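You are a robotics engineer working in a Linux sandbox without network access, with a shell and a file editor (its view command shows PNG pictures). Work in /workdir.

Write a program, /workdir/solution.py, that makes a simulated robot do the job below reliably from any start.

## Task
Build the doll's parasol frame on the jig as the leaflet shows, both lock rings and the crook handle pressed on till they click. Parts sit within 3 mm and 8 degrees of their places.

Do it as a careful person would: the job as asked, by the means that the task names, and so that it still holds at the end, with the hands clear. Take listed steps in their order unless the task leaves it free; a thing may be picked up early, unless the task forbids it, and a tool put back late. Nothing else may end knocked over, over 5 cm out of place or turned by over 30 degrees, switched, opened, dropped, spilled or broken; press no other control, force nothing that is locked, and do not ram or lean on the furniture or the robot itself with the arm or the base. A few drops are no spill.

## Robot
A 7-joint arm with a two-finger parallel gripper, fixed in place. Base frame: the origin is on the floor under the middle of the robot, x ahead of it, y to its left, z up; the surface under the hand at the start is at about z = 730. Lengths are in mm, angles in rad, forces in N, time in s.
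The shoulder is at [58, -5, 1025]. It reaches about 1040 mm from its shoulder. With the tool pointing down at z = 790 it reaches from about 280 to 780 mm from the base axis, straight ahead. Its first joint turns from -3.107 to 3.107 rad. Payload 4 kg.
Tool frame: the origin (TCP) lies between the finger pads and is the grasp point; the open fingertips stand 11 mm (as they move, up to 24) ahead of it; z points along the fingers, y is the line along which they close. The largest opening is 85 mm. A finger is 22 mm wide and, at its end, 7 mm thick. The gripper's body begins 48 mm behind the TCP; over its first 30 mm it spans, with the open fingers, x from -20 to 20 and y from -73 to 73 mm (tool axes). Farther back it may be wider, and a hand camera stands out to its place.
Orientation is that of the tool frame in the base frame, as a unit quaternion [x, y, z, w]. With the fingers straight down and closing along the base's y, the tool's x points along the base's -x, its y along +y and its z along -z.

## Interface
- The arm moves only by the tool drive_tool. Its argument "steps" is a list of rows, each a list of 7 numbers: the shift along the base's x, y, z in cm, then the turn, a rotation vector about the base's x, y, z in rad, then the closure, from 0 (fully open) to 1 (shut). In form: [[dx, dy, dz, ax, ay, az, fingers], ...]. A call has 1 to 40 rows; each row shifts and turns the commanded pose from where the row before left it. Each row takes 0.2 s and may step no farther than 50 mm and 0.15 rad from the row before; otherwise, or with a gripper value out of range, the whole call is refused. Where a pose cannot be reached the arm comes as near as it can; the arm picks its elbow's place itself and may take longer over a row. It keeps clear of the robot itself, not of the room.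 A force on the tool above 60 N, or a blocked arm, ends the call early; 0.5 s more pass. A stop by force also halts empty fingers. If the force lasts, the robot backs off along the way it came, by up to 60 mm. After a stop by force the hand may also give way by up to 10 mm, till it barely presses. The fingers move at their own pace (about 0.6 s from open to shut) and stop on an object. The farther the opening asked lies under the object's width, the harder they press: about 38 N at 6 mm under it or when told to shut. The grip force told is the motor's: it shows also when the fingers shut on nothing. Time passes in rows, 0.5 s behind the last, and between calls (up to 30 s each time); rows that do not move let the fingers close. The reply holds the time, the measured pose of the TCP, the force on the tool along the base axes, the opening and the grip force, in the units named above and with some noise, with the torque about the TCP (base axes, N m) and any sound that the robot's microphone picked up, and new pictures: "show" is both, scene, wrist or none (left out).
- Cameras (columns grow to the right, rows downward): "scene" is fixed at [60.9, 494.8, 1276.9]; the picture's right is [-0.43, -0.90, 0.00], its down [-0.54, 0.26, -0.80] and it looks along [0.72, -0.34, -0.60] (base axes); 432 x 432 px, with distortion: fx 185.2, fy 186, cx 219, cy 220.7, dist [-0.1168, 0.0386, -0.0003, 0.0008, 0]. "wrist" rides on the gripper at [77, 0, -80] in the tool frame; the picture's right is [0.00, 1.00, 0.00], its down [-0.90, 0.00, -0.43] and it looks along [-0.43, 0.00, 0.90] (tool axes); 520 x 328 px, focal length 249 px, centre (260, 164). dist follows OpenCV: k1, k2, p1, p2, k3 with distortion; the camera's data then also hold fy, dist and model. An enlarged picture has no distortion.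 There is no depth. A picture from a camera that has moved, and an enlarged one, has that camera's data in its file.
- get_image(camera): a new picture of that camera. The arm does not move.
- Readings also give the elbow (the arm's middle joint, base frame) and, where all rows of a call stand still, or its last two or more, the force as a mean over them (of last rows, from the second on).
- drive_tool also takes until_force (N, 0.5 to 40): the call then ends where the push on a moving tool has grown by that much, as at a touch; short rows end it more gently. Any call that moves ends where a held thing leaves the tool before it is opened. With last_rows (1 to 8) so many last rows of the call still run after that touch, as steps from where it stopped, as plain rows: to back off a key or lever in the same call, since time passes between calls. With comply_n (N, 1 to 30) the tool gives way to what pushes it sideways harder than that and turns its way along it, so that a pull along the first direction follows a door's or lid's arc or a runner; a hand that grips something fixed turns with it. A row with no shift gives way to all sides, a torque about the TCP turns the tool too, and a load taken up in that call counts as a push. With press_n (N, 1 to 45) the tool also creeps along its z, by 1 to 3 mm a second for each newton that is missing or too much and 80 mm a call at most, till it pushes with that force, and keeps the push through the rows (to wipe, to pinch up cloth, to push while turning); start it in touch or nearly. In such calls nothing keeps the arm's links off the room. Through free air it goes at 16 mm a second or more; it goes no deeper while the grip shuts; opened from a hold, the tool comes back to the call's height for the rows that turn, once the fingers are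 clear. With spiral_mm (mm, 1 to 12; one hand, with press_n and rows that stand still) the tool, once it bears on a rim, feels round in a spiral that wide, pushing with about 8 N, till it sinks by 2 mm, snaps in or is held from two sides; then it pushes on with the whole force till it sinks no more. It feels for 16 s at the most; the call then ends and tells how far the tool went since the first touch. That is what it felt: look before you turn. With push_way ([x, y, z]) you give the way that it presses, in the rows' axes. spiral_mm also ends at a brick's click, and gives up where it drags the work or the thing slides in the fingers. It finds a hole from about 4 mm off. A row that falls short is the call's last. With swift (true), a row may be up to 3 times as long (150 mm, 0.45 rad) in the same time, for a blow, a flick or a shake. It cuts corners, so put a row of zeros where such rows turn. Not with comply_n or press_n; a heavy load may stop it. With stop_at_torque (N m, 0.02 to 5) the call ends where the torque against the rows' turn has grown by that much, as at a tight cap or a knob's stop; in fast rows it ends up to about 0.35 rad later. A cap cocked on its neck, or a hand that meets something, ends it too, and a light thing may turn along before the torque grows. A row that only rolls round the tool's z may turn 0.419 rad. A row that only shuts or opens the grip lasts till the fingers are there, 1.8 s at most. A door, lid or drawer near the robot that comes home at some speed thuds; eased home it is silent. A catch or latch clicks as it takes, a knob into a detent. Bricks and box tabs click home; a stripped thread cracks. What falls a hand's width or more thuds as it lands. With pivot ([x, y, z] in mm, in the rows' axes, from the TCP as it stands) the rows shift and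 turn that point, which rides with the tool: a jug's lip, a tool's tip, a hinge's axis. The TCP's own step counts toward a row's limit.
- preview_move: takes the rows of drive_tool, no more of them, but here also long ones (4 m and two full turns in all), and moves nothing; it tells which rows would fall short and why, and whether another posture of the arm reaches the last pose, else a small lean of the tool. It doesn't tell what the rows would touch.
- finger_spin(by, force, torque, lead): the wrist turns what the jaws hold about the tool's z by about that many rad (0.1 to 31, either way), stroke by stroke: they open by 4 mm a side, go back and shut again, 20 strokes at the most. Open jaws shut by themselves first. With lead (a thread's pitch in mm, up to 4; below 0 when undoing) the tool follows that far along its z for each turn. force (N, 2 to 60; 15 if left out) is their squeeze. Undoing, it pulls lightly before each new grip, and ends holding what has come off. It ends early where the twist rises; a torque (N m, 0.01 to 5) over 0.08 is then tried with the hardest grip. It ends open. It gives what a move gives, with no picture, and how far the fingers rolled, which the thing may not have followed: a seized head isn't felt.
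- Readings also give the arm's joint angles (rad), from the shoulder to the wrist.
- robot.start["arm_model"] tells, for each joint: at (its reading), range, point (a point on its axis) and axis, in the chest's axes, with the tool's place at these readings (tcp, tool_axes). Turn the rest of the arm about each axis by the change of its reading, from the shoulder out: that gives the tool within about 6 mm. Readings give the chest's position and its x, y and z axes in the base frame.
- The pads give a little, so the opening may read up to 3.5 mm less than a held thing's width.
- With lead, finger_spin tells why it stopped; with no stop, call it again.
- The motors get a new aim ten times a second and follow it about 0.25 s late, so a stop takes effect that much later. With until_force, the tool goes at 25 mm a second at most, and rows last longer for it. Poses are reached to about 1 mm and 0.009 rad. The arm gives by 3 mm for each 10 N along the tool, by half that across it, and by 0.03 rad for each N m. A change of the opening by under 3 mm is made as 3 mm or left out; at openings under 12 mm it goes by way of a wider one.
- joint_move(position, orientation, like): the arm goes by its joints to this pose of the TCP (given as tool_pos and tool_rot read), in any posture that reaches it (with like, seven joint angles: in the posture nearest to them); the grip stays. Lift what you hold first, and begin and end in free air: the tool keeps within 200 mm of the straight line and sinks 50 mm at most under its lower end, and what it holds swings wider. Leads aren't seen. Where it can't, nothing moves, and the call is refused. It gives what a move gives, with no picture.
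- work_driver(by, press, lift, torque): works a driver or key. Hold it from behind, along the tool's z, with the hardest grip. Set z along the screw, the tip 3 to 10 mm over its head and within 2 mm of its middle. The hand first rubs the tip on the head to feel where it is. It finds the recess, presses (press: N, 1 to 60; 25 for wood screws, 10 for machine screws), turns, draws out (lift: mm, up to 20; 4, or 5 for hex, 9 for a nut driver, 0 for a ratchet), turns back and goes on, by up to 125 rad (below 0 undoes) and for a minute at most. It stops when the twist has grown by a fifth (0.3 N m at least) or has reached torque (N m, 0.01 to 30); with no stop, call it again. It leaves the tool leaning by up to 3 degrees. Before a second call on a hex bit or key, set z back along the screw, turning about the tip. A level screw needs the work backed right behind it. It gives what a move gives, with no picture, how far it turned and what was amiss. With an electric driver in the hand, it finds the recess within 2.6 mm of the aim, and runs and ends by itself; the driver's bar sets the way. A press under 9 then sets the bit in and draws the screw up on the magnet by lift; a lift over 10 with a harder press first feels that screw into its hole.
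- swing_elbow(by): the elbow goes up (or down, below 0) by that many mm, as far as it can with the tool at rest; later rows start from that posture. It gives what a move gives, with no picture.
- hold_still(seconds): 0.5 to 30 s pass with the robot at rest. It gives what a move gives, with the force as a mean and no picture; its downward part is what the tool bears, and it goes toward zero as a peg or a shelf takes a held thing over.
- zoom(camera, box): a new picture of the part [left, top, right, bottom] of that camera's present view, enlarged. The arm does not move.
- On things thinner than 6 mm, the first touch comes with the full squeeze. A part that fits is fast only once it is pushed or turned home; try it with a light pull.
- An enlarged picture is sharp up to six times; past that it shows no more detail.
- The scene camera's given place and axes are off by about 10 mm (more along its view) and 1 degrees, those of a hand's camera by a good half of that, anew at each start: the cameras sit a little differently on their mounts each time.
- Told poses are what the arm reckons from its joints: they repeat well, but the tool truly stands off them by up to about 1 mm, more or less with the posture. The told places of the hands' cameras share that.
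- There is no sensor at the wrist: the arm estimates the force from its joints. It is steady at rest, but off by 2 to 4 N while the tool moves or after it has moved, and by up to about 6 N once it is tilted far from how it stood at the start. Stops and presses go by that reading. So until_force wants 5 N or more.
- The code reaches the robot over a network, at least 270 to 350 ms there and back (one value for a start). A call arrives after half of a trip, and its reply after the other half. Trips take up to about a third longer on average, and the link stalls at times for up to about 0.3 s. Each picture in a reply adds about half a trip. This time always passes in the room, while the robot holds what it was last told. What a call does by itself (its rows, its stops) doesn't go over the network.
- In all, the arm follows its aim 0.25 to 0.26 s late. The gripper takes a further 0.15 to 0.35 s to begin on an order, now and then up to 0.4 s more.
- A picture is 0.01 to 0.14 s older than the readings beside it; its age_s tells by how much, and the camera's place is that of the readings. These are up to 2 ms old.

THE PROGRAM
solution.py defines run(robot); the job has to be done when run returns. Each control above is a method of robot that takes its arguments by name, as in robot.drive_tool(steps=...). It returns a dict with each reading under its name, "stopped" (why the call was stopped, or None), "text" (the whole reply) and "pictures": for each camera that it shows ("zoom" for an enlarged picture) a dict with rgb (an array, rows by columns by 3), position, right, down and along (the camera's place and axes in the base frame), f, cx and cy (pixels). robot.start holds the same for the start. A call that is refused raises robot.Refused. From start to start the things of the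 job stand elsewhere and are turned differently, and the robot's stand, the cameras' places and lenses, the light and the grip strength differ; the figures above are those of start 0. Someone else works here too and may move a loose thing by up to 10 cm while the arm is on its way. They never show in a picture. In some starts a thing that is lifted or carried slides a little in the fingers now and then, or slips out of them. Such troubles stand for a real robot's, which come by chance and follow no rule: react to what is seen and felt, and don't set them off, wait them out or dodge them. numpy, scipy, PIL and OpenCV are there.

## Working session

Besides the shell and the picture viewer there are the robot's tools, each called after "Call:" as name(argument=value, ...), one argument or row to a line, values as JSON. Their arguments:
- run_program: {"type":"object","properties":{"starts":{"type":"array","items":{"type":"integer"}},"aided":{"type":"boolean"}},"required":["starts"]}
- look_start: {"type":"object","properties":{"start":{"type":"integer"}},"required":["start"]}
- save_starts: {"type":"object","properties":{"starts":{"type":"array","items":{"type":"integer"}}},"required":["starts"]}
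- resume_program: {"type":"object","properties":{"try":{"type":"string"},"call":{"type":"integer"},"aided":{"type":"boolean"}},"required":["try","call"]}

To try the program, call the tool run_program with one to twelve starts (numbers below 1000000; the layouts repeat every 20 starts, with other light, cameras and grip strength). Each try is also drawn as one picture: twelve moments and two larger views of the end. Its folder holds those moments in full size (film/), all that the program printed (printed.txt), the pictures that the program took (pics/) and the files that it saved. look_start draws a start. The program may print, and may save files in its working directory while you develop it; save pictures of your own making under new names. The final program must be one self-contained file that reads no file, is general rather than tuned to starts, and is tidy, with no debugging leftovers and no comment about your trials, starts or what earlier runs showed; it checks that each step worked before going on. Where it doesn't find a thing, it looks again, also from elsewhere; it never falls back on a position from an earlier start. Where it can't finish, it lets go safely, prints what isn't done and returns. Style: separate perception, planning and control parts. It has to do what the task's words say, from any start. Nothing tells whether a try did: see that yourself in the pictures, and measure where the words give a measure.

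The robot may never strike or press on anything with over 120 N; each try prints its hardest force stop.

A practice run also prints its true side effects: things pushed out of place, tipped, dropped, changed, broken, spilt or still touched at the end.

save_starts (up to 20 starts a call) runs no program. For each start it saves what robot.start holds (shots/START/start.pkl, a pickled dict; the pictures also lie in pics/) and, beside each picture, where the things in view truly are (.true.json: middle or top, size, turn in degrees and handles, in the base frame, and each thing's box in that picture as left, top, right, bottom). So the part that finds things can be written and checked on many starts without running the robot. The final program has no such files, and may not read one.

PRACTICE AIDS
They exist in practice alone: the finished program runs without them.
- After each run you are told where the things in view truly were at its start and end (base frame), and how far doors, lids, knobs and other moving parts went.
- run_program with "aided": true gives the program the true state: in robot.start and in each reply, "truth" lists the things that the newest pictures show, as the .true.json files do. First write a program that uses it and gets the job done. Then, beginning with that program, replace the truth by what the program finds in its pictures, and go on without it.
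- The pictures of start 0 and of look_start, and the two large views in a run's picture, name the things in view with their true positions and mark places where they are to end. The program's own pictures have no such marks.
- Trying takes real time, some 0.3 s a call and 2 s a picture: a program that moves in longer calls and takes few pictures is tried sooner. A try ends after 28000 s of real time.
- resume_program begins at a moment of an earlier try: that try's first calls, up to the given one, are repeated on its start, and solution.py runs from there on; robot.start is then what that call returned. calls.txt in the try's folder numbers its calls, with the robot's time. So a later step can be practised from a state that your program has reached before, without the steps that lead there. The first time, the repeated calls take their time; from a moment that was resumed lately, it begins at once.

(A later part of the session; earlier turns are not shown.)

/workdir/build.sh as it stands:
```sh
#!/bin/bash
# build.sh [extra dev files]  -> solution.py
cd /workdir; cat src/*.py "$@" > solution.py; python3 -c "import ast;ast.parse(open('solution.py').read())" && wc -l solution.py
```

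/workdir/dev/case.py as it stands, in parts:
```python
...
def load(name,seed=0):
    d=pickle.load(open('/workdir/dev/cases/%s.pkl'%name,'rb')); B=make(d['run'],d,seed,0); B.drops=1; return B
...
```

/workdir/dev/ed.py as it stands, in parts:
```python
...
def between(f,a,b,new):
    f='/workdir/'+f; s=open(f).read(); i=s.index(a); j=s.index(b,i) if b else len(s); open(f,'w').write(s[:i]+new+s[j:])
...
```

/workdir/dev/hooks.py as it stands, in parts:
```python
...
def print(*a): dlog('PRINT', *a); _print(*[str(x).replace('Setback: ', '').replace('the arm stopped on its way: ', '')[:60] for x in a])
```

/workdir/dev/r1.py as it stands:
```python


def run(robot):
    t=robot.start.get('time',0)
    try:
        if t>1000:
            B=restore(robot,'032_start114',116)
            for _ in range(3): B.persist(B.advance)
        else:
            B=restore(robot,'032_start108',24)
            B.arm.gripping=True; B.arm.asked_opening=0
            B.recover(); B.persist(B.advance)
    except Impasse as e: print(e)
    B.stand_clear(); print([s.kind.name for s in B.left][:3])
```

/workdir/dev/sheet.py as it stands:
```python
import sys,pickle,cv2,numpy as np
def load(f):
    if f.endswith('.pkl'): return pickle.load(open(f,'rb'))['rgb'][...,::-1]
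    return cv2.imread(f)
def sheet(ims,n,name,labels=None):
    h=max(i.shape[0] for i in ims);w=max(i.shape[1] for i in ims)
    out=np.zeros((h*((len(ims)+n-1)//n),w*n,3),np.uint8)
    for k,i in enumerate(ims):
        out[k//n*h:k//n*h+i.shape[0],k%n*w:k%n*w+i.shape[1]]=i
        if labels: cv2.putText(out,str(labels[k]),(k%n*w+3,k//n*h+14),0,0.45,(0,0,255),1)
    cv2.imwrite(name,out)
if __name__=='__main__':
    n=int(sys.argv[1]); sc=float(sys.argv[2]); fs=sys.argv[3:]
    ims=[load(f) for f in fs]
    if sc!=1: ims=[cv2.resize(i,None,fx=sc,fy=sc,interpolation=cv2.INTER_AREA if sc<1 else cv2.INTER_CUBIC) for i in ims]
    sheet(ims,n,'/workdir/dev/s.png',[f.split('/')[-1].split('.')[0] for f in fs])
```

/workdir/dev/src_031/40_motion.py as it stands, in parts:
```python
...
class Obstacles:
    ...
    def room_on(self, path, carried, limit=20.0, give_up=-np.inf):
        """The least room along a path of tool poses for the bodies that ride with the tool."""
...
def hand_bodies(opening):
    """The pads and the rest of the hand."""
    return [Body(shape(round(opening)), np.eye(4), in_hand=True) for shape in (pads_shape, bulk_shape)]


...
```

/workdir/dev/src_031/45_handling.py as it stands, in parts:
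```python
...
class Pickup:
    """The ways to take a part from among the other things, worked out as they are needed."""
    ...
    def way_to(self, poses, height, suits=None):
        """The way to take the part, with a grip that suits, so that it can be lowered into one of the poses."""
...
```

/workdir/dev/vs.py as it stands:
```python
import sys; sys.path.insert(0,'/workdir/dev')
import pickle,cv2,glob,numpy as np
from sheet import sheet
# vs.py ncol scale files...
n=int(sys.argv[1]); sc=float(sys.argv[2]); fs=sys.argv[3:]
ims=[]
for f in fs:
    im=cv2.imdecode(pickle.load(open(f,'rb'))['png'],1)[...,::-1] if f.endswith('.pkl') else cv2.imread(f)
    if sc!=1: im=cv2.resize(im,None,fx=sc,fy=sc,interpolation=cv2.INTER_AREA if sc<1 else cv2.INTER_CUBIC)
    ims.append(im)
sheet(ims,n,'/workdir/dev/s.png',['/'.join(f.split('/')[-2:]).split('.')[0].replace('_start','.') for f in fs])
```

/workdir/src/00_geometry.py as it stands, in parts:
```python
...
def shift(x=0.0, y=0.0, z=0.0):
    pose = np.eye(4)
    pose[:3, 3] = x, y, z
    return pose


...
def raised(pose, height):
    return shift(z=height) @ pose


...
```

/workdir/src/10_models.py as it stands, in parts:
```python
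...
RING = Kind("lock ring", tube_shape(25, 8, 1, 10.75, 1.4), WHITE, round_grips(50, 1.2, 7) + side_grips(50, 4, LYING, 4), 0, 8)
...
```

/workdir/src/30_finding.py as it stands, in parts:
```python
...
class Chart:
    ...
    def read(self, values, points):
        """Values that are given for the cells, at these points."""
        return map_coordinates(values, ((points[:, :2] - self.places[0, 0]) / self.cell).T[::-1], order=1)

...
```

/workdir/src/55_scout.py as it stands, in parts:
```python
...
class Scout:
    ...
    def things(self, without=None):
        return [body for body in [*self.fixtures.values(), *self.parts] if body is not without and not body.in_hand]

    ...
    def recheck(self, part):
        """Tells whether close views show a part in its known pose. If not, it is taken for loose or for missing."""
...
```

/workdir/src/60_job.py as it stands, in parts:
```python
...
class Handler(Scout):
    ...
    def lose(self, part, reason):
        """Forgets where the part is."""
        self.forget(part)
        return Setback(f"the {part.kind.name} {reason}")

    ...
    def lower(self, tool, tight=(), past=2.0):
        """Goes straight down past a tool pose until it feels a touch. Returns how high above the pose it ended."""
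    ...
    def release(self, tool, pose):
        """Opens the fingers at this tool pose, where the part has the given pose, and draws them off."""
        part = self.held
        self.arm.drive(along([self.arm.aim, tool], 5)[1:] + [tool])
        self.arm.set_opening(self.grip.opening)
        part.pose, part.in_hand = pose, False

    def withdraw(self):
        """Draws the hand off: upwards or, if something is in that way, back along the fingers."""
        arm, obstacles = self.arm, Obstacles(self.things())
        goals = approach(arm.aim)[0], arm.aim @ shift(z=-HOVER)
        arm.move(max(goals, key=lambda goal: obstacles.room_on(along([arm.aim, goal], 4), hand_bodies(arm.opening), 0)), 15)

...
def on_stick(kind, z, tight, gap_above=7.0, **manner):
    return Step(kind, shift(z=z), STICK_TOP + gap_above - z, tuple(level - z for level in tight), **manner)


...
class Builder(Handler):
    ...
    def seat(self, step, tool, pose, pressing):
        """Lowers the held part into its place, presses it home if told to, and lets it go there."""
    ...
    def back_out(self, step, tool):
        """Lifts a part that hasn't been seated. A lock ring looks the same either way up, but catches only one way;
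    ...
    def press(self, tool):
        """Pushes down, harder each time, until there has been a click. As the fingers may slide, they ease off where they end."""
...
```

```bash
cd /workdir && cat > dev/t1.py <<'E'
import sys,glob,pickle,re,numpy as np
for run in sys.argv[1:]:
    L=open('runs/%s/log.txt'%run).read().split('\n')
    i0=min(i for i,l in enumerate(L) if '19 crook' in l)
    print(run); pic=None
    for l in L[i0:]:
        m=re.match(r'\s+pic(\d+)',l)
        if m: pic=int(m.group(1))
        if 'sight' in l and l.startswith('fit'):
            d=pickle.load(open('runs/%s/v%03d.pkl'%(run,pic),'rb'))
            t=[t for t in d['truth'] or [] if 'handle' in t['name']]
            n=[t for t in d['truth'] or [] if 'collar' in t['name']]
            print('  ',pic,l[l.index('crookhandle')+12:][:60],t and {k:t[0][k] for k in ('centre','yaw','tilt')}, n and n[0]['centre'])
        if 'lower ended' in l: print('     ',l)
E
python3 dev/t1.py 033_start114 032_start111 032_start106 032_start101 032_start102 | cut -c1-190
```

```text
033_start114
   10 0.73 d [-0.18 -0.9  -0.36  0.38  0.15 -0.88] jig 0.70 d [0.2 {'centre': [516.0, 182.0, 984.0], 'yaw': 29.0, 'tilt': 3} []
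      << lower ended 7.9 False
      << lower ended 7.9 False
   13 0.63 d [-0.08 -0.57 -1.42 -0.74 -0.2  11.58] jig 0.57 d [-0. {'centre': [489.0, 158.0, 982.0], 'yaw': -150.0, 'tilt': 8} []
   14 0.69 d [-0.15 -0.67 -1.53 -0.35 -0.26  8.45] jig 0.68 d [-0. {'centre': [486.0, 161.0, 983.0], 'yaw': -162.0, 'tilt': 7} []
   15 0.66 d [-0.11 -0.03 -1.48 -0.31 -0.22  3.43] jig 0.65 d [-0. {'centre': [487.0, 160.0, 983.0], 'yaw': -159.0, 'tilt': 7} []
   16 0.63 d [-0.05 -0.77 -1.46 -0.49 -0.37  3.  ] jig 0.66 d [-0. {'centre': [487.0, 159.0, 984.0], 'yaw': -154.0, 'tilt': 7} []
      << lower ended 7.7 False
      << lower ended 7.6 False
   17 0.68 d [ 0.03  0.03  0.04 -0.17  0.1  -0.81] jig 0.63 d [-0. {'centre': [489.0, 157.0, 983.0], 'yaw': -153.0, 'tilt': 9} []
   18 0.69 d [0.05 0.66 0.12 0.35 0.14 6.09] jig 0.00 d [0. 0. 0.  {'centre': [407.0, -364.0, 764.0], 'yaw': -149.0, 'tilt': 90} []
      << lower ended -0.4 False
   23 0.76 d [-0.23 -1.15  0.08  0.31 -0.24  6.76] jig 0.72 d [0.2 {'centre': [516.0, 181.0, 985.0], 'yaw': 29.0, 'tilt': 2} []
   24 0.74 d [-0.06 -0.93  0.14  0.23 -0.39  2.72] jig 0.57 d [0.3 {'centre': [518.0, 180.0, 984.0], 'yaw': 23.0, 'tilt': 3} []
   25 0.74 d [-0.02 -0.91  0.14  0.22 -0.46  2.61] jig 0.69 d [0.1 {'centre': [517.0, 181.0, 984.0], 'yaw': 27.0, 'tilt': 3} []
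      << lower ended 7.2 False
      << lower ended 7.1 False
   28 0.64 d [-0.01 -0.59 -0.27 -0.23 -0.87 10.26] jig 0.66 d [ 0. {'centre': [487.0, 159.0, 983.0], 'yaw': -152.0, 'tilt': 9} []
   29 0.70 d [-0.19 -0.52 -0.12 -0.6  -0.48  5.07] jig 0.61 d [ 0. {'centre': [486.0, 161.0, 984.0], 'yaw': -160.0, 'tilt': 8} []
   30 0.66 d [-0.18  0.6  -0.38 -0.48 -0.52  4.33] jig 0.67 d [ 0. {'centre': [487.0, 161.0, 983.0], 'yaw': -155.0, 'tilt': 8} []
      << lower ended 15.5 False
      << lower ended 3.7 False
      << lower ended 1.0 False
032_start111
   89 0.64 d [ 0.23 -0.15  0.21  0.81  0.29  1.94] jig 0.72 d [ 0. [] [306.0, 475.0, 908.0]
      << lower ended 11.5 False
   92 0.64 d [ 0.27 -0.21  0.15  0.41  0.05  0.9 ] jig 0.72 d [-0. [] [306.0, 475.0, 908.0]
      << lower ended 11.1 False
   93 0.59 d [ 0.35 -0.09  0.21 -1.37 -0.31 -2.8 ] jig 0.73 d [-0. [] [306.0, 475.0, 908.0]
   94 0.64 d [ 0.37 -0.19  0.3   0.58 -0.4   1.28] jig 0.71 d [ 0. [] [306.0, 475.0, 908.0]
   95 0.61 d [ 0.41 -0.18  0.23  0.63 -0.24  1.15] jig 0.73 d [ 0. [] [306.0, 475.0, 908.0]
      << lower ended 11.8 False
   96 0.63 d [ 0.37 -0.2   0.24  0.63 -0.14  1.3 ] jig 0.72 d [0.3 [] [306.0, 475.0, 908.0]
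      << lower ended -0.0 False
032_start106
   87 0.80 d [ 0.12 -0.34  0.41 -0.14  0.03  0.44] jig 0.71 d [-0. {'centre': [602.0, 102.0, 984.0], 'yaw': -89.0, 'tilt': 1} []
   88 0.73 d [-0.16  0.12  0.77  0.36  0.42  0.27] jig 0.86 d [-0. {'centre': [603.0, 104.0, 984.0], 'yaw': -90.0, 'tilt': 10} [602.0, 120.0, 908.0]
      << lower ended 12.6 False
   91 0.75 d [ 0.02 -0.03  0.81  0.26  0.47  0.24] jig 0.87 d [-0. {'centre': [602.0, 103.0, 983.0], 'yaw': -90.0, 'tilt': 10} [602.0, 120.0, 908.0]
      << lower ended 4.5 False
   92 0.74 d [-0.09  0.04  0.63  0.35  0.57  0.28] jig 0.82 d [-0. {'centre': [602.0, 103.0, 985.0], 'yaw': -90.0, 'tilt': 10} [602.0, 120.0, 908.0]
      << lower ended 12.2 False
   93 0.75 d [-0.03 -0.05  0.56  0.25  0.47  0.22] jig 0.85 d [-0. {'centre': [601.0, 104.0, 983.0], 'yaw': -90.0, 'tilt': 10} [602.0, 120.0, 908.0]
      << lower ended -0.8 False
   94 0.71 d [-0.47 -0.04 -0.51  0.29  0.46  0.18] jig 0.86 d [-0. {'centre': [602.0, 105.0, 983.0], 'yaw': -90.0, 'tilt': 15} [602.0, 119.0, 908.0]
      << lower ended -1.4 False
   102 0.63 d [-0.69  0.47  0.96  0.62  0.07  1.29] jig 0.71 d [ 0. {'centre': [601.0, 104.0, 985.0], 'yaw': -89.0, 'tilt': 0} [602.0, 118.0, 908.0]
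      << lower ended 0.5 False
032_start101
   88 0.67 d [-0.04 -0.03  0.09 -0.07 -0.12 -0.41] jig 0.71 d [-0. [] [412.0, 440.0, 908.0]
   89 0.62 d [0.04 0.1  0.03 0.21 0.12 1.15] jig 0.73 d [-0.35  0. [] [412.0, 440.0, 908.0]
      << lower ended 5.9 False
   92 0.64 d [-0.47 -0.13 -0.94 -0.21  1.68  0.88] jig 0.80 d [-0. [] [412.0, 440.0, 908.0]
      << lower ended 2.8 False
032_start102
   121 0.63 d [-0.65  0.24  0.35  1.16  0.43  2.16] jig 0.67 d [ 0. [] [552.0, 170.0, 908.0]
      << lower ended 0.0 False
```

```bash
cd /workdir && cat src/20_fitting.py; grep -n "def follow_in_hand" -A45 src/30_finding.py; grep -n "def slack_for" -A12 src/30_finding.py; grep -n "def judge" -A25 src/30_finding.py
```

```text
# ======================================================================================
# Perception: pictures and the fitting of shapes to them
# ======================================================================================

NOMINAL_MOUNT = shift(77, 0, -80) @ turn_y(-25.45 * DEG) @ turn_z(np.pi / 2)
TABLE_CAST = 0.11
PIXEL_MIDDLE = 0.5
FINGER_MARGIN = 1.0
SAMPLES_PER_VIEW = 60
CHANCE_SCORE = 0.25


class Lens:
    """The hand's camera: its told place on the tool, how it truly stands off that, and the table's tone in it."""

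    def __init__(self):
        self.told_places = []
        self.pose = np.eye(4)
        self.table_tone = None

    @property
    def told(self):
        return nudged(NOMINAL_MOUNT, np.median(self.told_places, 0))

    def note(self, tool, picture):
        self.told_places.append(twist_between(tool @ NOMINAL_MOUNT, told_camera(picture)))

    def balance(self, views):
        """Takes the green table top in these views as the measure of all colours."""
        tones = np.vstack([view.logs[::3, ::3].reshape(-1, 3) for view in views])
        green = (tones[:, 0] > 4) & (tones[:, 1:].max(1) < 0.02) & (np.abs(tones[:, 1:].sum(1) + 2 * TABLE_CAST) < 0.14)
        self.table_tone = np.median(tones[green] if green.any() else tones, 0)


def told_camera(picture):
    pose = shift(*picture["position"])
    pose[:3, :3] = Rotation.from_matrix(np.c_[picture["right"], picture["down"], picture["along"]]).as_matrix()
    return pose


class View:
    """A picture of the hand's camera, without distortion."""

    def __init__(self, picture, lens, opening):
        self.focal, self.centre = picture["f"], np.array([picture["cx"], picture["cy"]], float)
        self.matrix = np.vstack([np.c_[self.focal * np.eye(2), self.centre - PIXEL_MIDDLE], UP])
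        self.rgb = np.ascontiguousarray(picture["rgb"])
        if picture.get("dist") is not None and np.any(picture["dist"]):
            bent = self.matrix @ np.diag([1, picture.get("fy", self.focal) / self.focal, 1])
            self.rgb = cv2.undistort(self.rgb, bent, np.asarray(picture["dist"], float), None, self.matrix)
        self.size = np.array(self.rgb.shape[1::-1])
        self.lens, self.tool = lens, told_camera(picture) @ inverse(lens.told)
        self.mount = lens.told
        self.fingers = [Body(shape(round(opening)), np.eye(4), in_hand=True) for shape in (pads_shape, links_shape)]
        self.tone = cv2.GaussianBlur(np.sqrt(self.rgb.astype(np.float32) + 6), (0, 0), 0.8)
        self.noise = 0.02 + float(np.median(norm(np.diff(self.tone[::4], axis=1))))
        self._likeness = {}

    @property
    def camera(self):
        return self.tool @ self.mount @ self.lens.pose

    @property
    def eye(self):
        return self.camera[:3, 3]

    @property
    def logs(self):
        """Logarithms of each pixel's brightness, and of its red and its blue over its green."""
        red, green, blue = np.log(cv2.GaussianBlur(self.rgb.astype(np.float32), (0, 0), 0.6) + 4).transpose(2, 0, 1)
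        return np.dstack([(red + green + blue) / 3, red - green, blue - green])

    def tint(self):
        """Each pixel's brightness against the table top, and its hue and chroma with the light's cast taken out."""
        brightness, red, blue = (self.logs - self.lens.table_tone).transpose(2, 0, 1)
        return brightness, np.arctan2(red - TABLE_CAST, TABLE_CAST - blue), np.hypot(red - TABLE_CAST, TABLE_CAST - blue)

    def likeness(self, colour):
        """How well each pixel has the colour, from 0 to 1. Where the red is burnt out, warm colours look yellower and paler."""
        if colour not in self._likeness:
            (brightness, hue, chroma), (shades, hues, chromas) = self.tint, colour
            burnt = self.rgb[..., 0] > 248
            offs = (np.maximum(shades[0] - brightness, brightness - shades[1]) / 0.15,
                    (np.abs(wrap(hue - np.mean(hues) * DEG + 0.25 * burnt)) - np.ptp(hues) * DEG / 2 - 0.25 * burnt)
                    * chroma / (0.008 + 0.015 * chroma),
                    np.maximum(chromas[0] - chroma * (1 + 0.5 * burnt), chroma - chromas[1]) / (0.02 + 0.05 * chroma))
            self._likeness[colour] = np.exp(-0.5 * sum(np.maximum(off, 0) ** 2 for off in offs)).astype(np.float32)
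        return self._likeness[colour]

    def uncovered(self, bodies=()):
        """The pixels that look well down, past the fingers and the given bodies."""
        grid = np.dstack(np.meshgrid(*(np.linspace(0, size, 12) for size in self.size)))
        mask = (cv2.resize(self.rays(grid)[..., 2], tuple(self.size)) < -0.3).astype(np.uint8)
        for body in [*bodies, *self.fingers]:
            pose = self.pose_of(body)
            for _, corners in body.shape.solids:
                corners = apply(pose, corners)
                corners = corners[apply(inverse(self.camera), corners)[:, 2] > 5]
                if len(corners):
                    outline = cv2.convexHull(np.round(np.clip(self.project(corners), -4000, 4000)).astype(np.int32))
                    cv2.fillConvexPoly(mask, outline, 0)
                    cv2.polylines(mask, [outline], True, 0, 1 + round(2.5 * min(self.scale_at(corners[0]), 6)))
        return mask.astype(np.float32)

    def pose_of(self, body):
        return self.tool @ body.pose if body.in_hand else body.pose

    def project(self, points):
        local = apply(inverse(self.camera), points)
        return self.centre + self.focal * local[..., :2] / np.maximum(local[..., 2:], 1.0) - PIXEL_MIDDLE

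    def rays(self, pixels):
        flat = (np.asarray(pixels, float) + PIXEL_MIDDLE - self.centre) / self.focal
        return unit(np.concatenate([flat, np.ones_like(flat[..., :1])], -1) @ self.camera[:3, :3].T)

    def scale_at(self, point):
        """Pixels for each mm at that point."""
        return self.focal / max(apply(inverse(self.camera), point)[2], 20.0)

    def frames(self, pixels, border=2):
        return np.all((pixels >= border) & (pixels <= self.size - 1 - border), -1)

    def hidden(self, points, bodies, margin=0.4):
        """Which points the fingers or the given bodies, grown by the margin, hide."""
        hidden = np.zeros(len(points), bool)
        for body in [*bodies, *self.fingers]:
            back = inverse(self.pose_of(body))
            grown = max(margin, FINGER_MARGIN) if body in self.fingers else margin
            hidden |= body.shape.hides(apply(back, points), apply(back, self.eye), grown)
        return hidden

    def edge_samples(self, body, others=(), spacing=5.0, border=2):
        """Points on the body's visible edges (own frame), their pixels and the edges' normals there."""
        pose = self.pose_of(body)
        eye = apply(inverse(pose), self.eye)
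        edges = body.shape.outline(eye)
        lengths = norm(np.diff(self.project(apply(pose, edges)), axis=1)[:, 0])
        ends = np.cumsum(np.minimum(lengths, 1500))
        marks = np.arange(spacing / 2, ends[-1], spacing)
        which = np.searchsorted(ends, marks)
        part = 1 - (ends[which] - marks) / np.minimum(lengths[which], 1500)
        along = edges[which, 1] - edges[which, 0]
        points = edges[which, 0] + part[:, None] * along
        pixels = self.project(apply(pose, points))
        keep = np.flatnonzero(self.frames(pixels, border))
        keep = keep[~body.shape.hides(points[keep], eye)]
        keep = keep[~self.hidden(apply(pose, points[keep]), [other for other in others if other is not body], -0.12)]
        tangents = unit(self.project(apply(pose, points[keep] + 0.01 * unit(along[keep]))) - pixels[keep])
        return points[keep], pixels[keep], tangents[:, ::-1] * [1, -1]

    def steps(self, pixels, normals, reach):
        """The brightness or colour steps along each normal: their offsets and their strengths (0 to 1)."""
        offsets = np.arange(-reach - 2, reach + 3, dtype=np.float32)
        profile = 0
        for aside in (-1.5, 0, 1.5):
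            start = pixels + aside * normals[:, ::-1] * [1, -1]
            grid = (start[:, None] + offsets[None, :, None] * normals[:, None]).astype(np.float32)
            profile = profile + cv2.remap(self.tone, grid, None, cv2.INTER_LINEAR, borderMode=cv2.BORDER_REPLICATE)
        slope = norm(profile[:, 2:] - profile[:, :-2]) / 6
        before, middle, after = slope[:, :-2], slope[:, 1:-1], slope[:, 2:]
        peak = (middle >= before) & (middle > after)
        where = offsets[2:-2] + 0.5 * (before - after) / np.minimum(before - 2 * middle + after, -1e-6) * peak
        strength = peak * middle ** 2 / (middle ** 2 + (3 * self.noise) ** 2) * (middle > 1.2 * self.noise)
        best = np.argsort(-middle * peak, 1)[:, :6]
        return np.take_along_axis(where, best, 1), np.take_along_axis(strength, best, 1)


def pixel_rates(view, body, points, normals):
    """How far the samples move along their normals as the body and as the camera is nudged."""
    to_camera = inverse(view.camera) @ view.pose_of(body)
    local = apply(to_camera, points)
    across = np.c_[normals, -np.sum(normals * local[:, :2], 1) / local[:, 2]] * view.focal / local[:, 2:]
    own = across @ to_camera[:3, :3]
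    return np.c_[own, np.cross(points, own)], -np.c_[across, np.cross(local, across)]


def fit(views, bodies, others=(), reach=8.0, lens_slack=None, wobble=0.0, finest=1.0):
    """Moves the bodies until their edges lie on those in the pictures, and scores each from 0 to 1.

    reach is how far off (pixels) they may be at first. With lens_slack the camera's place on the hand is
    fitted too; with wobble (mm) so is each picture's place, which may be about that far from the told one.
    """
    lens = views[0].lens
    movers = [*bodies, *([lens] if lens_slack is not None else [])]
    slack = np.concatenate([body.slack for body in bodies] + [lens_slack] * (lens_slack is not None)
                           + [np.r_[[wobble] * 3, [wobble / 600] * 3]] * len(views))
    free = slack > 0
    origins, told = [mover.pose for mover in movers], [view.tool @ view.mount for view in views]
    total = np.zeros(len(slack))
    rounds = max(int(np.ceil(np.log2(max(reach / finest, 1)))), 1)
    for width in [*np.geomspace(reach / 1.5, finest, rounds + 1), finest]:
        rates, places, strengths, shares, owners = [], [], [], [], []
        for v, view in enumerate(views):
            for b, body in enumerate(bodies):
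                points, pixels, normals = view.edge_samples(body, [*others, *bodies], 4.0 + width)
                if not len(points):
                    continue
                rate = np.zeros((len(points), len(slack)))
                rate[:, 6 * b:6 * b + 6], by_camera = pixel_rates(view, body, points, normals)
                if lens_slack is not None:
                    rate[:, 6 * len(bodies):6 * len(movers)] = by_camera
                if not body.in_hand:
                    rate[:, 6 * (len(movers) + v):6 * (len(movers) + v + 1)] = by_camera
                where, strength = view.steps(pixels, normals, int(2.5 * width) + 1)
                rates.append(rate[:, free] * slack[free])
                places.append(where)
                strengths.append(strength)
                shares.append(np.full(len(points), min(1.0, SAMPLES_PER_VIEW / len(points))))
                owners.append(np.full(len(points), b))
        if not rates:
            for body in bodies:
                body.score = body.evidence = 0.0
            break
        rates, places, strengths, shares, owners = map(np.concatenate, (rates, places, strengths, shares, owners))
        step, so_far = np.zeros(free.sum()), total[free] / slack[free]
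        for _ in range(8):
            likeness = strengths * np.exp(-0.5 * ((places - (rates @ step)[:, None]) / width) ** 2)
            support = likeness.sum(1)
            aim = (likeness * places).sum(1) / np.maximum(support, 1e-9)
            weight = shares * support / (support + 0.25) / (0.6 * width) ** 2
            normal = rates.T @ (rates * weight[:, None]) + np.eye(len(step))
            step = np.linalg.solve(normal, rates.T @ (weight * aim) - so_far)
        total[free] += step * slack[free]
        for k, (mover, origin) in enumerate(zip(movers, origins)):
            mover.pose = nudged(origin, total[6 * k:6 * k + 6])
        if wobble:
            for k, (view, place) in enumerate(zip(views, told), len(movers)):
                view.tool = nudged(place @ lens.pose, total[6 * k:6 * k + 6]) @ inverse(view.mount @ lens.pose)
        for b, body in enumerate(bodies):
            mine = owners == b
            body.score = float(likeness[mine].max(1).sum() / (mine.sum() + 5))
            body.evidence = (body.score - CHANCE_SCORE) * np.sqrt(mine.sum())


def best_fit(views, body, poses, others, reach):
    """Fits the body from each of the poses, and leaves it at the one with the most evidence."""
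    others = [other for other in others if other is not body]
    trials = [Body(body.shape, pose, body.slack, body.in_hand) for pose in poses]
    for trial in trials:
        fit(views, [trial], others, reach)
    best = max(trials, key=lambda trial: trial.evidence)
    body.pose, body.score, body.evidence = best.pose, best.score, best.evidence
    return trials
290:def follow_in_hand(part, view, others, width):
291-    """The pose to which a held part has slid or turned between the pads; its known pose unless another shows clearly better."""
292-    scale, across = view.scale_at(view.tool[:3, 3]), part.pose[1, :3]
293-    spin = slack_for(part.kind, (0, 0, 0, 0, 0, 0 if isinstance(part.kind, Rod) else 0.1))
294-    part.slack = sliding_slack(part, across, 0.5, 0, 0.3) + spin
295-    loose, pads = sliding_slack(part, across, 4, 0.15) + spin, shift(z=fingertip(width) - 4)
296-
297-    def slid(moves):
298-        return [shift(x, 0, z) @ pads @ turn_y(angle) @ inverse(pads) @ part.pose for x, z, angle in moves]
299-
300-    near = slid([(0, 0, 0), (4, 0, 0), (-4, 0, 0), (0, 5, 0), (0, -4, 0)]), loose
301-    if part.kind is STRETCHER:  # The camera looks at its thin side, where only a slide along it shows well.
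302-        near = [part.pose @ shift(x) for x in (0, 4, -4, 8, -8)], part.slack + (1.5, 0, 0, 0, 0, 0)
303-    far = slid(itertools.product((-8, 0, 8), (0, 5, 10), (-0.35, -0.17, 0, 0.17, 0.35))), loose
304-    firm, moved = (Body(part.shape, part.pose, part.slack, in_hand=True) for _ in range(2))
305-    for poses, slack in (near, far):
306-        if moved.score < 0.45:
307-            moved.slack = slack
308-            best_fit([view], moved, poses, others, 2.5 * scale)
309-    fit([view], [firm], others, 0.8 * scale)
310-    return moved.pose if moved.score > firm.score + 0.035 + 0.012 * min(apart(part.kind, moved.pose, part.pose), 12) else part.pose
311-
312-
313-def slack_for(kind, slack):
314-    """Round parts show no turn about their axis."""
315-    return np.array(slack, float) * [1, 1, 1, 1, 1, kind.turns > 0]
316-
317-
318-def sliding_slack(part, normal, slide, spin, firm=0.5):
319-    """The slack of a part that can slide on a plane and turn on it; the plane's normal is in the part's frame."""
320-    return slack_for(part.kind, np.r_[slide + (firm - slide) * normal ** 2, min(0.012, 0.4 / part.kind.radius) + spin * np.abs(normal)])
321-
322-
323-def apart(kind, first, second):
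324-    """How far a part's points must move to get from one pose to the other, or to a twin of it."""
325-    sizes = np.ptp(kind.shape.corners, axis=0) / 2
326-    marks = kind.middle + np.vstack([np.diag(sizes), -np.diag(sizes)])
327-    if not kind.turns:
328-        marks = kind.middle + kind.radius * np.array([UP, -UP])
329-    return min(norm(apply(first, marks) - apply(second @ twin, marks)).max() for twin in kind.twins)
313:def slack_for(kind, slack):
314-    """Round parts show no turn about their axis."""
315-    return np.array(slack, float) * [1, 1, 1, 1, 1, kind.turns > 0]
316-
317-
318-def sliding_slack(part, normal, slide, spin, firm=0.5):
319-    """The slack of a part that can slide on a plane and turn on it; the plane's normal is in the part's frame."""
320-    return slack_for(part.kind, np.r_[slide + (firm - slide) * normal ** 2, min(0.012, 0.4 / part.kind.radius) + spin * np.abs(normal)])
321-
322-
323-def apart(kind, first, second):
324-    """How far a part's points must move to get from one pose to the other, or to a twin of it."""
325-    sizes = np.ptp(kind.shape.corners, axis=0) / 2
183:def judge(part, views, others, reach):
184-    """Fits the part to the views, and tells how well its edges and its colours agree with them."""
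185-    others = [other for other in others if other is not part]
186-    fit(views, [part], others, reach * views[0].scale_at(part.middle))
187-    return part.score + COLOUR_WEIGHT * colour_match(part.kind, part.pose, views, others)
188-
189-
190-def find_bar(kind, views, clues, place):
191-    """The two ends of the straight line near the place along which the views best show the rod's colours."""
192-    chart, rise = Chart(views, place, kind.tip + 15, 2.0), 2.5
193-    heights = np.arange(max(place[2] - TABLE_Z - 60, 1), place[2] - TABLE_Z + 60, rise)
194-    volume = chart.mean(clues, heights, 1.8)
195-    origin, scale = np.r_[chart.places[0, 0], TABLE_Z + heights[0]], np.array([chart.cell, chart.cell, rise])
196-    points = origin + scale * np.argwhere(volume >= 0.7 * volume.max())[:, ::-1]
197-    random, length = np.random.default_rng(0), 2 * kind.radius
198-    first, second = points[random.integers(len(points), size=(2, 6000))]
199-    ends = first[:, None] + unit(second - first)[:, None] * length * ([[0], [1]] - random.random((len(first), 1, 1)))
200-    for scatter in (3, 2, 1.2, 0.6, 0):
201-        middles, along = ends.mean(1, keepdims=True), unit(np.diff(ends, axis=1))
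202-        samples = middles + along * length * np.linspace(-0.5, 0.5, 40)[:, None]
203-        scores = map_coordinates(volume, ((samples - origin) / scale).T[::-1], order=1).mean(0)
204-        scores *= (norm(along[:, 0]) > 0.5) * np.exp(-(np.maximum(norm(middles[:, 0] - place) - length / 2, 0) / 30) ** 2)
205-        best = samples[np.argsort(-scores)[:30]][:, [0, -1]]
206-        ends = np.repeat(best, 30, 0) + scatter * random.normal(size=(900, 2, 3))
207-    return best[0]
208-
```

```bash
cd /workdir && python3 dev/vs.py 2 1.3 runs/033_start114/f004_sight* runs/033_start114/f007_sight* $(ls runs/032_start106/f*_sight_crook* | head -2)
```

```text
(no output)
```

View /workdir/dev/s.png

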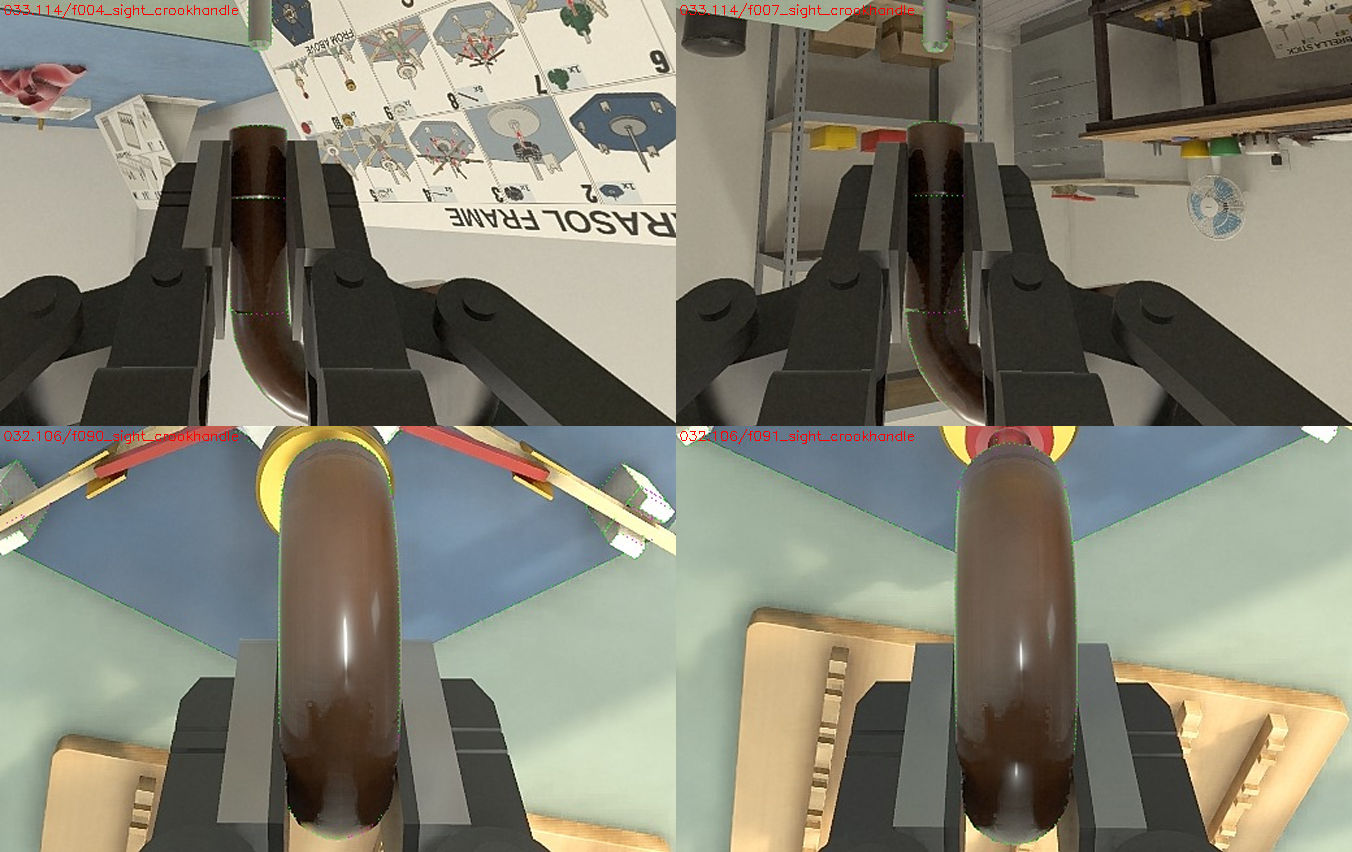

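```bash
cd /workdir && dev/ed.sh <<'E'
sub(J,'''    """A part's place on the jig: how high above it the part is lined up, at which heights its way down
    gets tight, whether it must be pressed home till it clicks, and along how many ribs it may point."""
    kind: Kind
    place: np.ndarray
    height: float
    tight: tuple = ()
    clicks: bool = False
    directions: int = 1

    @property
    def leeway(self):
        """How far above its place the part may stop and yet get there, by a press or by its own weight."""
        return 4.5 if self.clicks or isinstance(self.kind, Rod) else 2.5
''','''    """A part's place on the jig: how high above it the part is lined up, at which heights its way down gets tight,
    how far above it the part may stop and yet be got there, whether it must be pressed home till it clicks,
    and along how many ribs it may point."""
    kind: Kind
    place: np.ndarray
    height: float
    tight: tuple = ()
    leeway: float = SEATED
    clicks: bool = False
    directions: int = 1
''')
sub(J,'ATTEMPTS = 8\n','ATTEMPTS = 8\nSEATED, NEARLY_SEATED = 2.5, 4.5\n')
sub(J,'22.0, (7,)) for k','22.0, (7,), NEARLY_SEATED) for k')
sub(J,'on_stick(RING, 48.5, (58,), clicks=True)','on_stick(RING, 48.5, (58,), leeway=NEARLY_SEATED, clicks=True)')
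sub(J,'on_stick(RING, 94.5, (124,), clicks=True)','on_stick(RING, 94.5, (124,), leeway=NEARLY_SEATED, clicks=True)')
sub(J,'gap_above=20, clicks=True','gap_above=20, leeway=10, clicks=True')
between(J,'    def seat(self, step','    def back_out(self','''    def seat(self, step, tool, pose, firm):
        """Lowers the held part into its place, presses it home if it is to click and the grip is firm, and lets it go.
        A crook that is well on the stick is let go in any case: it lines itself up there, to be gripped anew."""
        arm, part = self.arm, self.held
        above = self.lower(tool, step.tight)
        if above > min(step.leeway, NEARLY_SEATED) and not isinstance(step.kind, Rod):
            tool = shift(*(arm.pose - tool)[:2, 3]) @ tool  # A chamfer may have led it aside: go on from there.
            above = self.lower(tool, step.tight)
        pressing = step.clicks and firm and above < NEARLY_SEATED
        home = self.press(tool) if pressing else not step.clicks
        if above > step.leeway or (step.kind is RING and not home):
            return False
        self.release(arm.aim if pressing else raised(tool, max(above - 0.5, 0)), pose)
        if home:
            self.done[step], arm.clicked = part, False
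        self.withdraw()
        if pressing and "pop" in arm.heard:
            raise self.lose(part, "has come off again")
        return True

''')
sub(J,'self.seat(step, tool, way.pose, step.clicks and self.grip.firm)','self.seat(step, tool, way.pose, self.grip.firm)')
sub(J,'if not (there or step.clicks or self.recheck(part)):','if not (there or (step.clicks and step in self.done) or self.recheck(part)):')
sub(J,'self.seat(step, pose @ way.grip.pose, pose, True)','self.seat(step, pose @ way.grip.pose, pose, True)')
sub(J,'room_on([arm.pose], hand_bodies(arm.opening)[:1], 4) < 4:','room_on([arm.pose], hand_bodies(arm.asked_opening)[:1], 4) < 4:')
E
cat dev/ed.sh | head -30; grep -n "def seat" -A22 src/60_job.py | head -30
```

```text
#!/bin/bash
# ed.sh < script : runs an edit script with the helpers
cd /workdir/dev && (echo "from ed import *"; cat) > /tmp/e.py && PYTHONPATH=/workdir/dev python3 /tmp/e.py
284:    def seat(self, step, tool, pose, firm):
285-        """Lowers the held part into its place, presses it home if it is to click and the grip is firm, and lets it go.
286-        A crook that is well on the stick is let go in any case: it lines itself up there, to be gripped anew."""
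287-        arm, part = self.arm, self.held
288-        above = self.lower(tool, step.tight)
289-        if above > min(step.leeway, NEARLY_SEATED) and not isinstance(step.kind, Rod):
290-            tool = shift(*(arm.pose - tool)[:2, 3]) @ tool  # A chamfer may have led it aside: go on from there.
291-            above = self.lower(tool, step.tight)
292-        pressing = step.clicks and firm and above < NEARLY_SEATED
293-        home = self.press(tool) if pressing else not step.clicks
294-        if above > step.leeway or (step.kind is RING and not home):
295-            return False
296-        self.release(arm.aim if pressing else raised(tool, max(above - 0.5, 0)), pose)
297-        if home:
298-            self.done[step], arm.clicked = part, False
299-        self.withdraw()
300-        if pressing and "pop" in arm.heard:
301-            raise self.lose(part, "has come off again")
302-        return True
303-
304-    def back_out(self, step, tool):
305-        """Lifts a part that hasn't been seated. A lock ring looks the same either way up, but catches only one way;
306-        it is gripped anew first, since the press may have pushed the fingers down over the hub."""
```

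```bash
cd /workdir && dev/ed.sh <<'E'
sub(J,'''                way = Pickup(part, self.things(part), self.arm.joints).way_to([part.pose @ twin for twin in part.kind.twins], 0)
''','''                pickup = Pickup(part, self.things(part), self.arm.joints)
                way = pickup.way_to([part.pose @ twin for twin in part.kind.twins], 0, lambda grip: grip.firm)
''')
E
./build.sh dev/hooks.py dev/resume.py dev/r1.py
```

```text
2819 solution.py
```

Call:
resume_program(
  try="032_start114",
  call=423,
  aided=true,
)

```text
start 114: the program ran to its end; ended at 1208 s after 70 calls; force stops 0; side effects: none; picture: runs/035_start114/film.png
truly, at the start (base frame, mm): short black notch middle [461.0, -241.0, 742.0], turned 30.0 degrees; yellow stop sleeve middle [532.0, -73.0, 753.0], turned -90.0 degrees; tall green runner middle [596.0, -242.0, 752.0], turned 163.0 degrees; gold tip cup middle [367.0, -176.0, 748.0], turned -142.0 degrees; red collar middle [602.0, -73.0, 751.0], turned -90.0 degrees; long bamboo rib middle [559.0, 596.0, 760.0], turned 9.0 degrees; red stretcher middle [422.0, 573.0, 755.0], turned 9.0 degrees; long bamboo rib middle [565.0, 563.0, 760.0], turned 9.0 degrees; red stretcher middle [428.0, 540.0, 755.0], turned 9.0 degrees; long bamboo rib middle [570.0, 529.0, 760.0], turned 9.0 degrees; red stretcher middle [433.0, 506.0, 755.0], turned 9.0 degrees; long bamboo rib middle [576.0, 495.0, 760.0], turned 9.0 degrees; red stretcher middle [439.0, 473.0, 755.0], turned 9.0 degrees; long bamboo rib middle [581.0, 462.0, 760.0], turned 9.0 degrees; red stretcher middle [445.0, 439.0, 755.0], turned 9.0 degrees; long bamboo rib middle [587.0, 428.0, 760.0], turned 9.0 degrees
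truly, at the end (base frame, mm): short black notch middle [503.0, 170.0, 776.0], turned 90.0 degrees; tall green runner middle [502.0, 170.0, 832.0], turned -150.0 degrees; gold tip cup middle [503.0, 170.0, 896.0], turned -57.0 degrees; red collar middle [502.0, 170.0, 908.0], turned -46.0 degrees; long bamboo rib middle [426.0, 126.0, 778.0], turned -150.0 degrees; red stretcher middle [458.0, 145.0, 801.0], turned -150.0 degrees; long bamboo rib middle [426.0, 213.0, 778.0], turned 150.0 degrees; red stretcher middle [458.0, 194.0, 801.0], turned 150.0 degrees; long bamboo rib middle [503.0, 259.0, 778.0], turned 90.0 degrees; red stretcher middle [502.0, 220.0, 801.0], turned 90.0 degrees; long bamboo rib middle [580.0, 214.0, 778.0], turned 30.0 degrees; red stretcher middle [547.0, 195.0, 801.0], turned 30.0 degrees; long bamboo rib middle [580.0, 125.0, 778.0], turned -30.0 degrees; red stretcher middle [546.0, 145.0, 801.0], turned -30.0 degrees; long bamboo rib middle [502.0, 81.0, 778.0], turned -90.0 degrees; red stretcher middle [502.0, 119.0, 801.0], turned -90.0 degrees
no crook handle is to be seen
the crook handle didn't stay in its place
[]
```

Call:
resume_program(
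  try="032_start108",
  call=55,
  aided=true,
)

```text
start 108: the program ran to its end; ended at 187 s after 13 calls; force stops 0; side effects: none; picture: runs/036_start108/film.png
truly, at the start (base frame, mm): short black notch middle [391.0, -94.0, 749.0], turned 14.0 degrees; yellow stop sleeve middle [589.0, -75.0, 753.0], turned -89.0 degrees; tall green runner middle [395.0, -172.0, 759.0], turned -174.0 degrees; gold tip cup middle [467.0, -249.0, 736.0], turned -139.0 degrees; red collar middle [659.0, -74.0, 751.0], turned -89.0 degrees; long bamboo rib middle [585.0, 566.0, 760.0], turned 4.0 degrees; red stretcher middle [447.0, 558.0, 755.0], turned 4.0 degrees; long bamboo rib middle [587.0, 533.0, 760.0], turned 4.0 degrees; red stretcher middle [449.0, 524.0, 755.0], turned 4.0 degrees; long bamboo rib middle [589.0, 499.0, 760.0], turned 4.0 degrees; red stretcher middle [451.0, 490.0, 755.0], turned 4.0 degrees; long bamboo rib middle [592.0, 465.0, 760.0], turned 4.0 degrees; red stretcher middle [453.0, 456.0, 755.0], turned 4.0 degrees; long bamboo rib middle [594.0, 431.0, 760.0], turned 4.0 degrees; red stretcher middle [455.0, 422.0, 755.0], turned 4.0 degrees; long bamboo rib middle [596.0, 397.0, 760.0], turned 4.0 degrees
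truly, at the end (base frame, mm): short black notch middle [552.0, 170.0, 776.0], turned 90.0 degrees; yellow stop sleeve middle [589.0, -75.0, 753.0], turned -89.0 degrees; tall green runner middle [395.0, -172.0, 759.0], turned -174.0 degrees; gold tip cup middle [467.0, -249.0, 736.0], turned -139.0 degrees; red collar middle [659.0, -74.0, 751.0], turned -89.0 degrees; long bamboo rib middle [585.0, 566.0, 760.0], turned 4.0 degrees; red stretcher middle [447.0, 558.0, 755.0], turned 4.0 degrees; long bamboo rib middle [587.0, 533.0, 760.0], turned 4.0 degrees; red stretcher middle [449.0, 524.0, 755.0], turned 4.0 degrees; long bamboo rib middle [589.0, 499.0, 760.0], turned 4.0 degrees; red stretcher middle [451.0, 490.0, 755.0], turned 4.0 degrees; long bamboo rib middle [592.0, 465.0, 760.0], turned 4.0 degrees; red stretcher middle [453.0, 456.0, 755.0], turned 4.0 degrees; long bamboo rib middle [594.0, 431.0, 760.0], turned 4.0 degrees; red stretcher middle [455.0, 422.0, 755.0], turned 4.0 degrees; long bamboo rib middle [596.0, 397.0, 760.0], turned 4.0 degrees
['rib', 'rib', 'rib']
```

```bash
cd /workdir && cut -c1-170 runs/036_start108/log.txt | grep -v "^  pic\|^  best" | head -30; echo; cut -c1-170 runs/035_start114/log.txt | grep -v "^  pic\|^  best\|in hand off" | sed -n '28,90p'; python3 dev/chk.py 035
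```

```text
>> recover 
  #1 160.5s drive_tool5 up30  pos [552.1 177.8 821.4] F [-0.4  0.9 -2.1] w 50.7  
>> advance ========== 0 notch
  #2 165.1s drive_tool16 up140  pos [552.3 177.5 961.3] F [-0.2 -0.4 -1.6] w 50.7  
  #3 167.0s drive_tool2 up-0  pos [553.1 179.1 960.9] F [-0.2 -0.3 -0.9] w 50.7  
fit1 sight notch 0.80 d [ 0.07  0.26 -0.27  0.96 -0.16 -0.23] jig 0.69 d [ 0.6  -0.55 -0.12  0.    0.    0.  ]
    in hand off grip [ 0.07  0.26 -0.27  0.96 -0.16 -0.23]
  #5 169.8s drive_tool2 up0  pos [552.3 178.1 961.1] F [-0.4  0.4 -0.7] w 50.7  
  #6 178.8s drive_tool40 up-5 {'until_force': 8.0} pos [552.1 178.1 790.4] F [-0.9 -1.3  1.1] w 50.7  
  #7 180.4s drive_tool4 up-1 {'until_force': 8.0} pos [552.3 178.2 788.3] F [-1.7 -0.7  6. ] w 50.7  
<< lower ended -0.2 False
>> release at [553. 171. 764.] up [0. 0. 1.] tool z [ 0.02 -0.7  -0.72]
  #8 181.6s drive_tool2 up2  pos [552.3 178.2 788.3] F [-0.7 -0.5  2.7] w 50.7  
  #9 183.0s drive_tool1 up0  pos [552.3 178.2 788.3] F [-0.6 -0.3  2.4] w 61.9  
  #10 184.9s drive_tool5 up38  pos [551.2 178.2 826.7] F [ 0.  -0.1 -1.7] w 61.9  
fit2 check_place notch worth 1.09 edge 0.81 d [ 0.67 -0.29 -0.1  -0.01 -0.01 -0.07]
<< advance cpu 2.6
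  #12 187.0s drive_tool3 up60  pos [550.9 178.3 886.6] F [ 0.  -0.2 -1.7] w 61.9  
PRINT ['rib', 'rib', 'rib']

  #26 1119.7s drive_tool2 up-0  pos [492.  189.3 975.8] F [-1.8  0.7 -0.9] w 13.6  
fit5 sight crookhandle 0.77 d [-0.26 -0.47  0.39  0.21 -0.7   1.72] jig 0.63 d [0.29 0.22 0.32 0.   0.   0.  ]
  #28 1121.8s drive_tool2 up0  pos [491.9 189.1 975.7] F [-2.3  2.  -0.2] w 13.6  
  #29 1124.9s drive_tool16 up-5 {'until_force': 8.0} pos [491.8 189.5 954.9] F [-1.6  1.   1.1] w 13.6 stopped in row 11: the force on the tool changed by as much as was 
<< lower ended 15.2 False
  #30 1126.2s drive_tool2 up0  pos [491.7 189.5 955. ] F [-2.4  1.1  0.4] w 13.6  
  #31 1127.7s drive_tool8 up-1 {'until_force': 8.0} pos [491.5 189.7 954.9] F [-2.5  1.9  0.4] w 13.6 stopped in row 3: the force on the tool changed by as much as was as
<< lower ended 15.2 False
  #32 1129.3s drive_tool4 up21  pos [492.6 189.6 975.8] F [-2.3  2.3 -1. ] w 13.6  
>> track_jig 
  #33 1132.0s drive_tool6 up10  pos [480.5 253.7 986.5] F [-1.2 -0.5  0.3] w 13.6  
  #35 1139.0s drive_tool25 up-0  pos [524.9  87.1 986.5] F [0. 1. 0.] w 13.6  
fit6 track_jig jig 0.80 d [ 0.72  0.5   0.    0.    0.   -0.14]
fit7 track_jig jig 0.79 d [0. 0. 0. 0. 0. 0.]
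  #37 1142.5s drive_tool6 up-1  pos [511.5 151.  975.7] F [1.5 0.7 0.3] w 13.6  
fit8 sight crookhandle 0.72 d [-0.12  0.17  0.06 -0.   -0.11  5.83] jig 0.59 d [-0.28  0.23 -0.04  0.    0.    0.  ]
  #39 1145.3s drive_tool4 up-0  pos [508.3 149.3 973.9] F [ 1.7  0.7 -0.3] w 13.6  
fit9 sight crookhandle 0.72 d [-0.07 -0.12  0.22 -0.62 -0.18  6.9 ] jig 0.59 d [-0.34  0.59 -0.07  0.    0.    0.  ]
  #41 1147.5s drive_tool2 up0  pos [506.9 149.  973.3] F [1.  2.7 0.5] w 13.6  
  #42 1151.2s drive_tool15 up-5 {'until_force': 8.0} pos [507.8 150.  943.4] F [0.2 1.8 0.3] w 13.6 stopped in row 14: the force on the tool changed by as much as was ask
<< lower ended 5.5 False
  #43 1152.5s drive_tool2 up0  pos [507.8 150.1 943.6] F [ 1.4  3.7 -1.3] w 13.6  
  #44 1154.5s drive_tool6 up-1 {'until_force': 8.0} pos [507.9 150.1 943. ] F [ 0.2  2.3 -1. ] w 13.6 stopped in row 5: the force on the tool changed by as much as was as
<< lower ended 5.1 False
>> release at [502. 171. 914.] up [0. 0. 1.] tool z [-0.23  0.81 -0.54]
  #45 1155.7s drive_tool2 up-0  pos [508.  150.1 943. ] F [1.7 4.2 1.3] w 13.6  
  #46 1157.1s drive_tool1 up0  pos [507.  149.2 941.6] F [ 1.5  2.4 -0.7] w 24.8  
  #47 1158.9s drive_tool5 up21  pos [516.2 118.6 962.7] F [2.3 1.  0.4] w 24.8  
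fit10 check_place crookhandle worth 0.91 edge 0.61 d [-0.88 -1.74  1.02  2.7   0.12 -2.27]
>> recheck 
  #49 1163.5s drive_tool14 up110  pos [ 480.   172.5 1073.5] F [ 0.5  0.5 -0.9] w 24.8  
  #51 1169.0s drive_tool20 up0  pos [ 488.2  170.7 1072.9] F [-0.9  1.6 -0.9] w 24.8  
fit11 polish crook handle FOUND mid [485.39 165.07 946.04] up [0.01 0.   1.  ] moved 9 cpu 1.3 | 0.95/0.71 rival 0.67/5 0.66/10
>> forget crook handle [487. 162. 946.]
!! put: the crook handle didn't stay in its place
PRINT Setback: the crook handle didn't stay in its place
>> recover 
>> track_jig 
  #53 1174.0s drive_tool9 up0  pos [501.5 218.5 934.7] F [ 0.1 -0.5  0.1] w 24.8  
  #55 1181.6s drive_tool28 up84  pos [536.1 136.  936. ] F [ 0.5  1.2 -0.2] w 24.8  
fit12 track_jig jig 0.78 d [ 0.8   0.24  0.    0.    0.   -0.14]
fit13 track_jig jig 0.78 d [0. 0. 0. 0. 0. 0.]
>> advance ========== 19 crook handle
>> take crook handle at [485. 165. 946.] up [0.01 0.   1.  ] w 13.0 at [ 4.  0. 58.] z [ 0. -0. -1.] cost -0.3 waycost 0.2
  #57 1186.7s drive_tool14 up73  pos [ 498.5  168.5 1008.8] F [-0.5  0.6 -0.5] w 24.8  
fit14 take crookhandle True d [-1.26 -0.4   1.32 -0.04  0.68  0.15] | 0.87
  #59 1188.7s drive_tool2 up1  pos [ 498.9  169.3 1009.6] F [ 0.   0.4 -0.1] w 24.8  
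  #60 1191.3s drive_tool9 up-5 {'until_force': 8.0} pos [499.3 169.8 973.1] F [ 0.7  0.8 -0.4] w 24.8  
  #61 1192.8s drive_tool1 up0  pos [499.4 169.2 973.6] F [1.  0.3 0.2] w 13.2  
  #62 1194.5s drive_tool4 up0  pos [499.  168.4 973.4] F [ 1.  -0.2  2.7] w 13.2  
  #63 1195.9s drive_tool3 up-1 {'until_force': 8.0} pos [499.  168.4 973.3] F [ 0.4 -0.7  6.4] w 13.2  
<< lower ended 1.6 False
  #64 1198.7s drive_tool10 up-1 {'until_force': 27} pos [500.1 168.7 965.3] F [-0.1 -1.5 17.9] w 13.2  heard: snap
  #65 1201.2s drive_tool4 up12  pos [500.2 168.7 965.3] F [ 1.4  1.  -4.7] w 13.2  
<< press ended 1.0 True
>> release at [502. 171. 914.] up [0. 0. 1.] tool z [ 0.01  0.   -1.  ]
  #66 1202.2s drive_tool1 up0  pos [500.2 168.7 965.4] F [ 0.4  0.6 -6.4] w 13.2  
  #67 1204.8s drive_tool1 up0  pos [500.  168.6 963.1] F [-0.6  1.1  0. ] w 24.8  
  #68 1206.7s drive_tool5 up38  pos [ 499.9  168.4 1005.8] F [ 0.3 -0.6 -1.1] w 24.8  
<< advance cpu 0.5
  #69 1208.1s drive_tool3 up60  pos [ 499.2  168.2 1065.8] F [-0.3  0.2  0.6] w 24.8  
PRINT []
035_start114 20/20 handle 1.0mm 14deg snaps 1 1208.1 [] {'no crook handle is to be seen': 1, "the crook handle didn't stay in its place": 1}
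```

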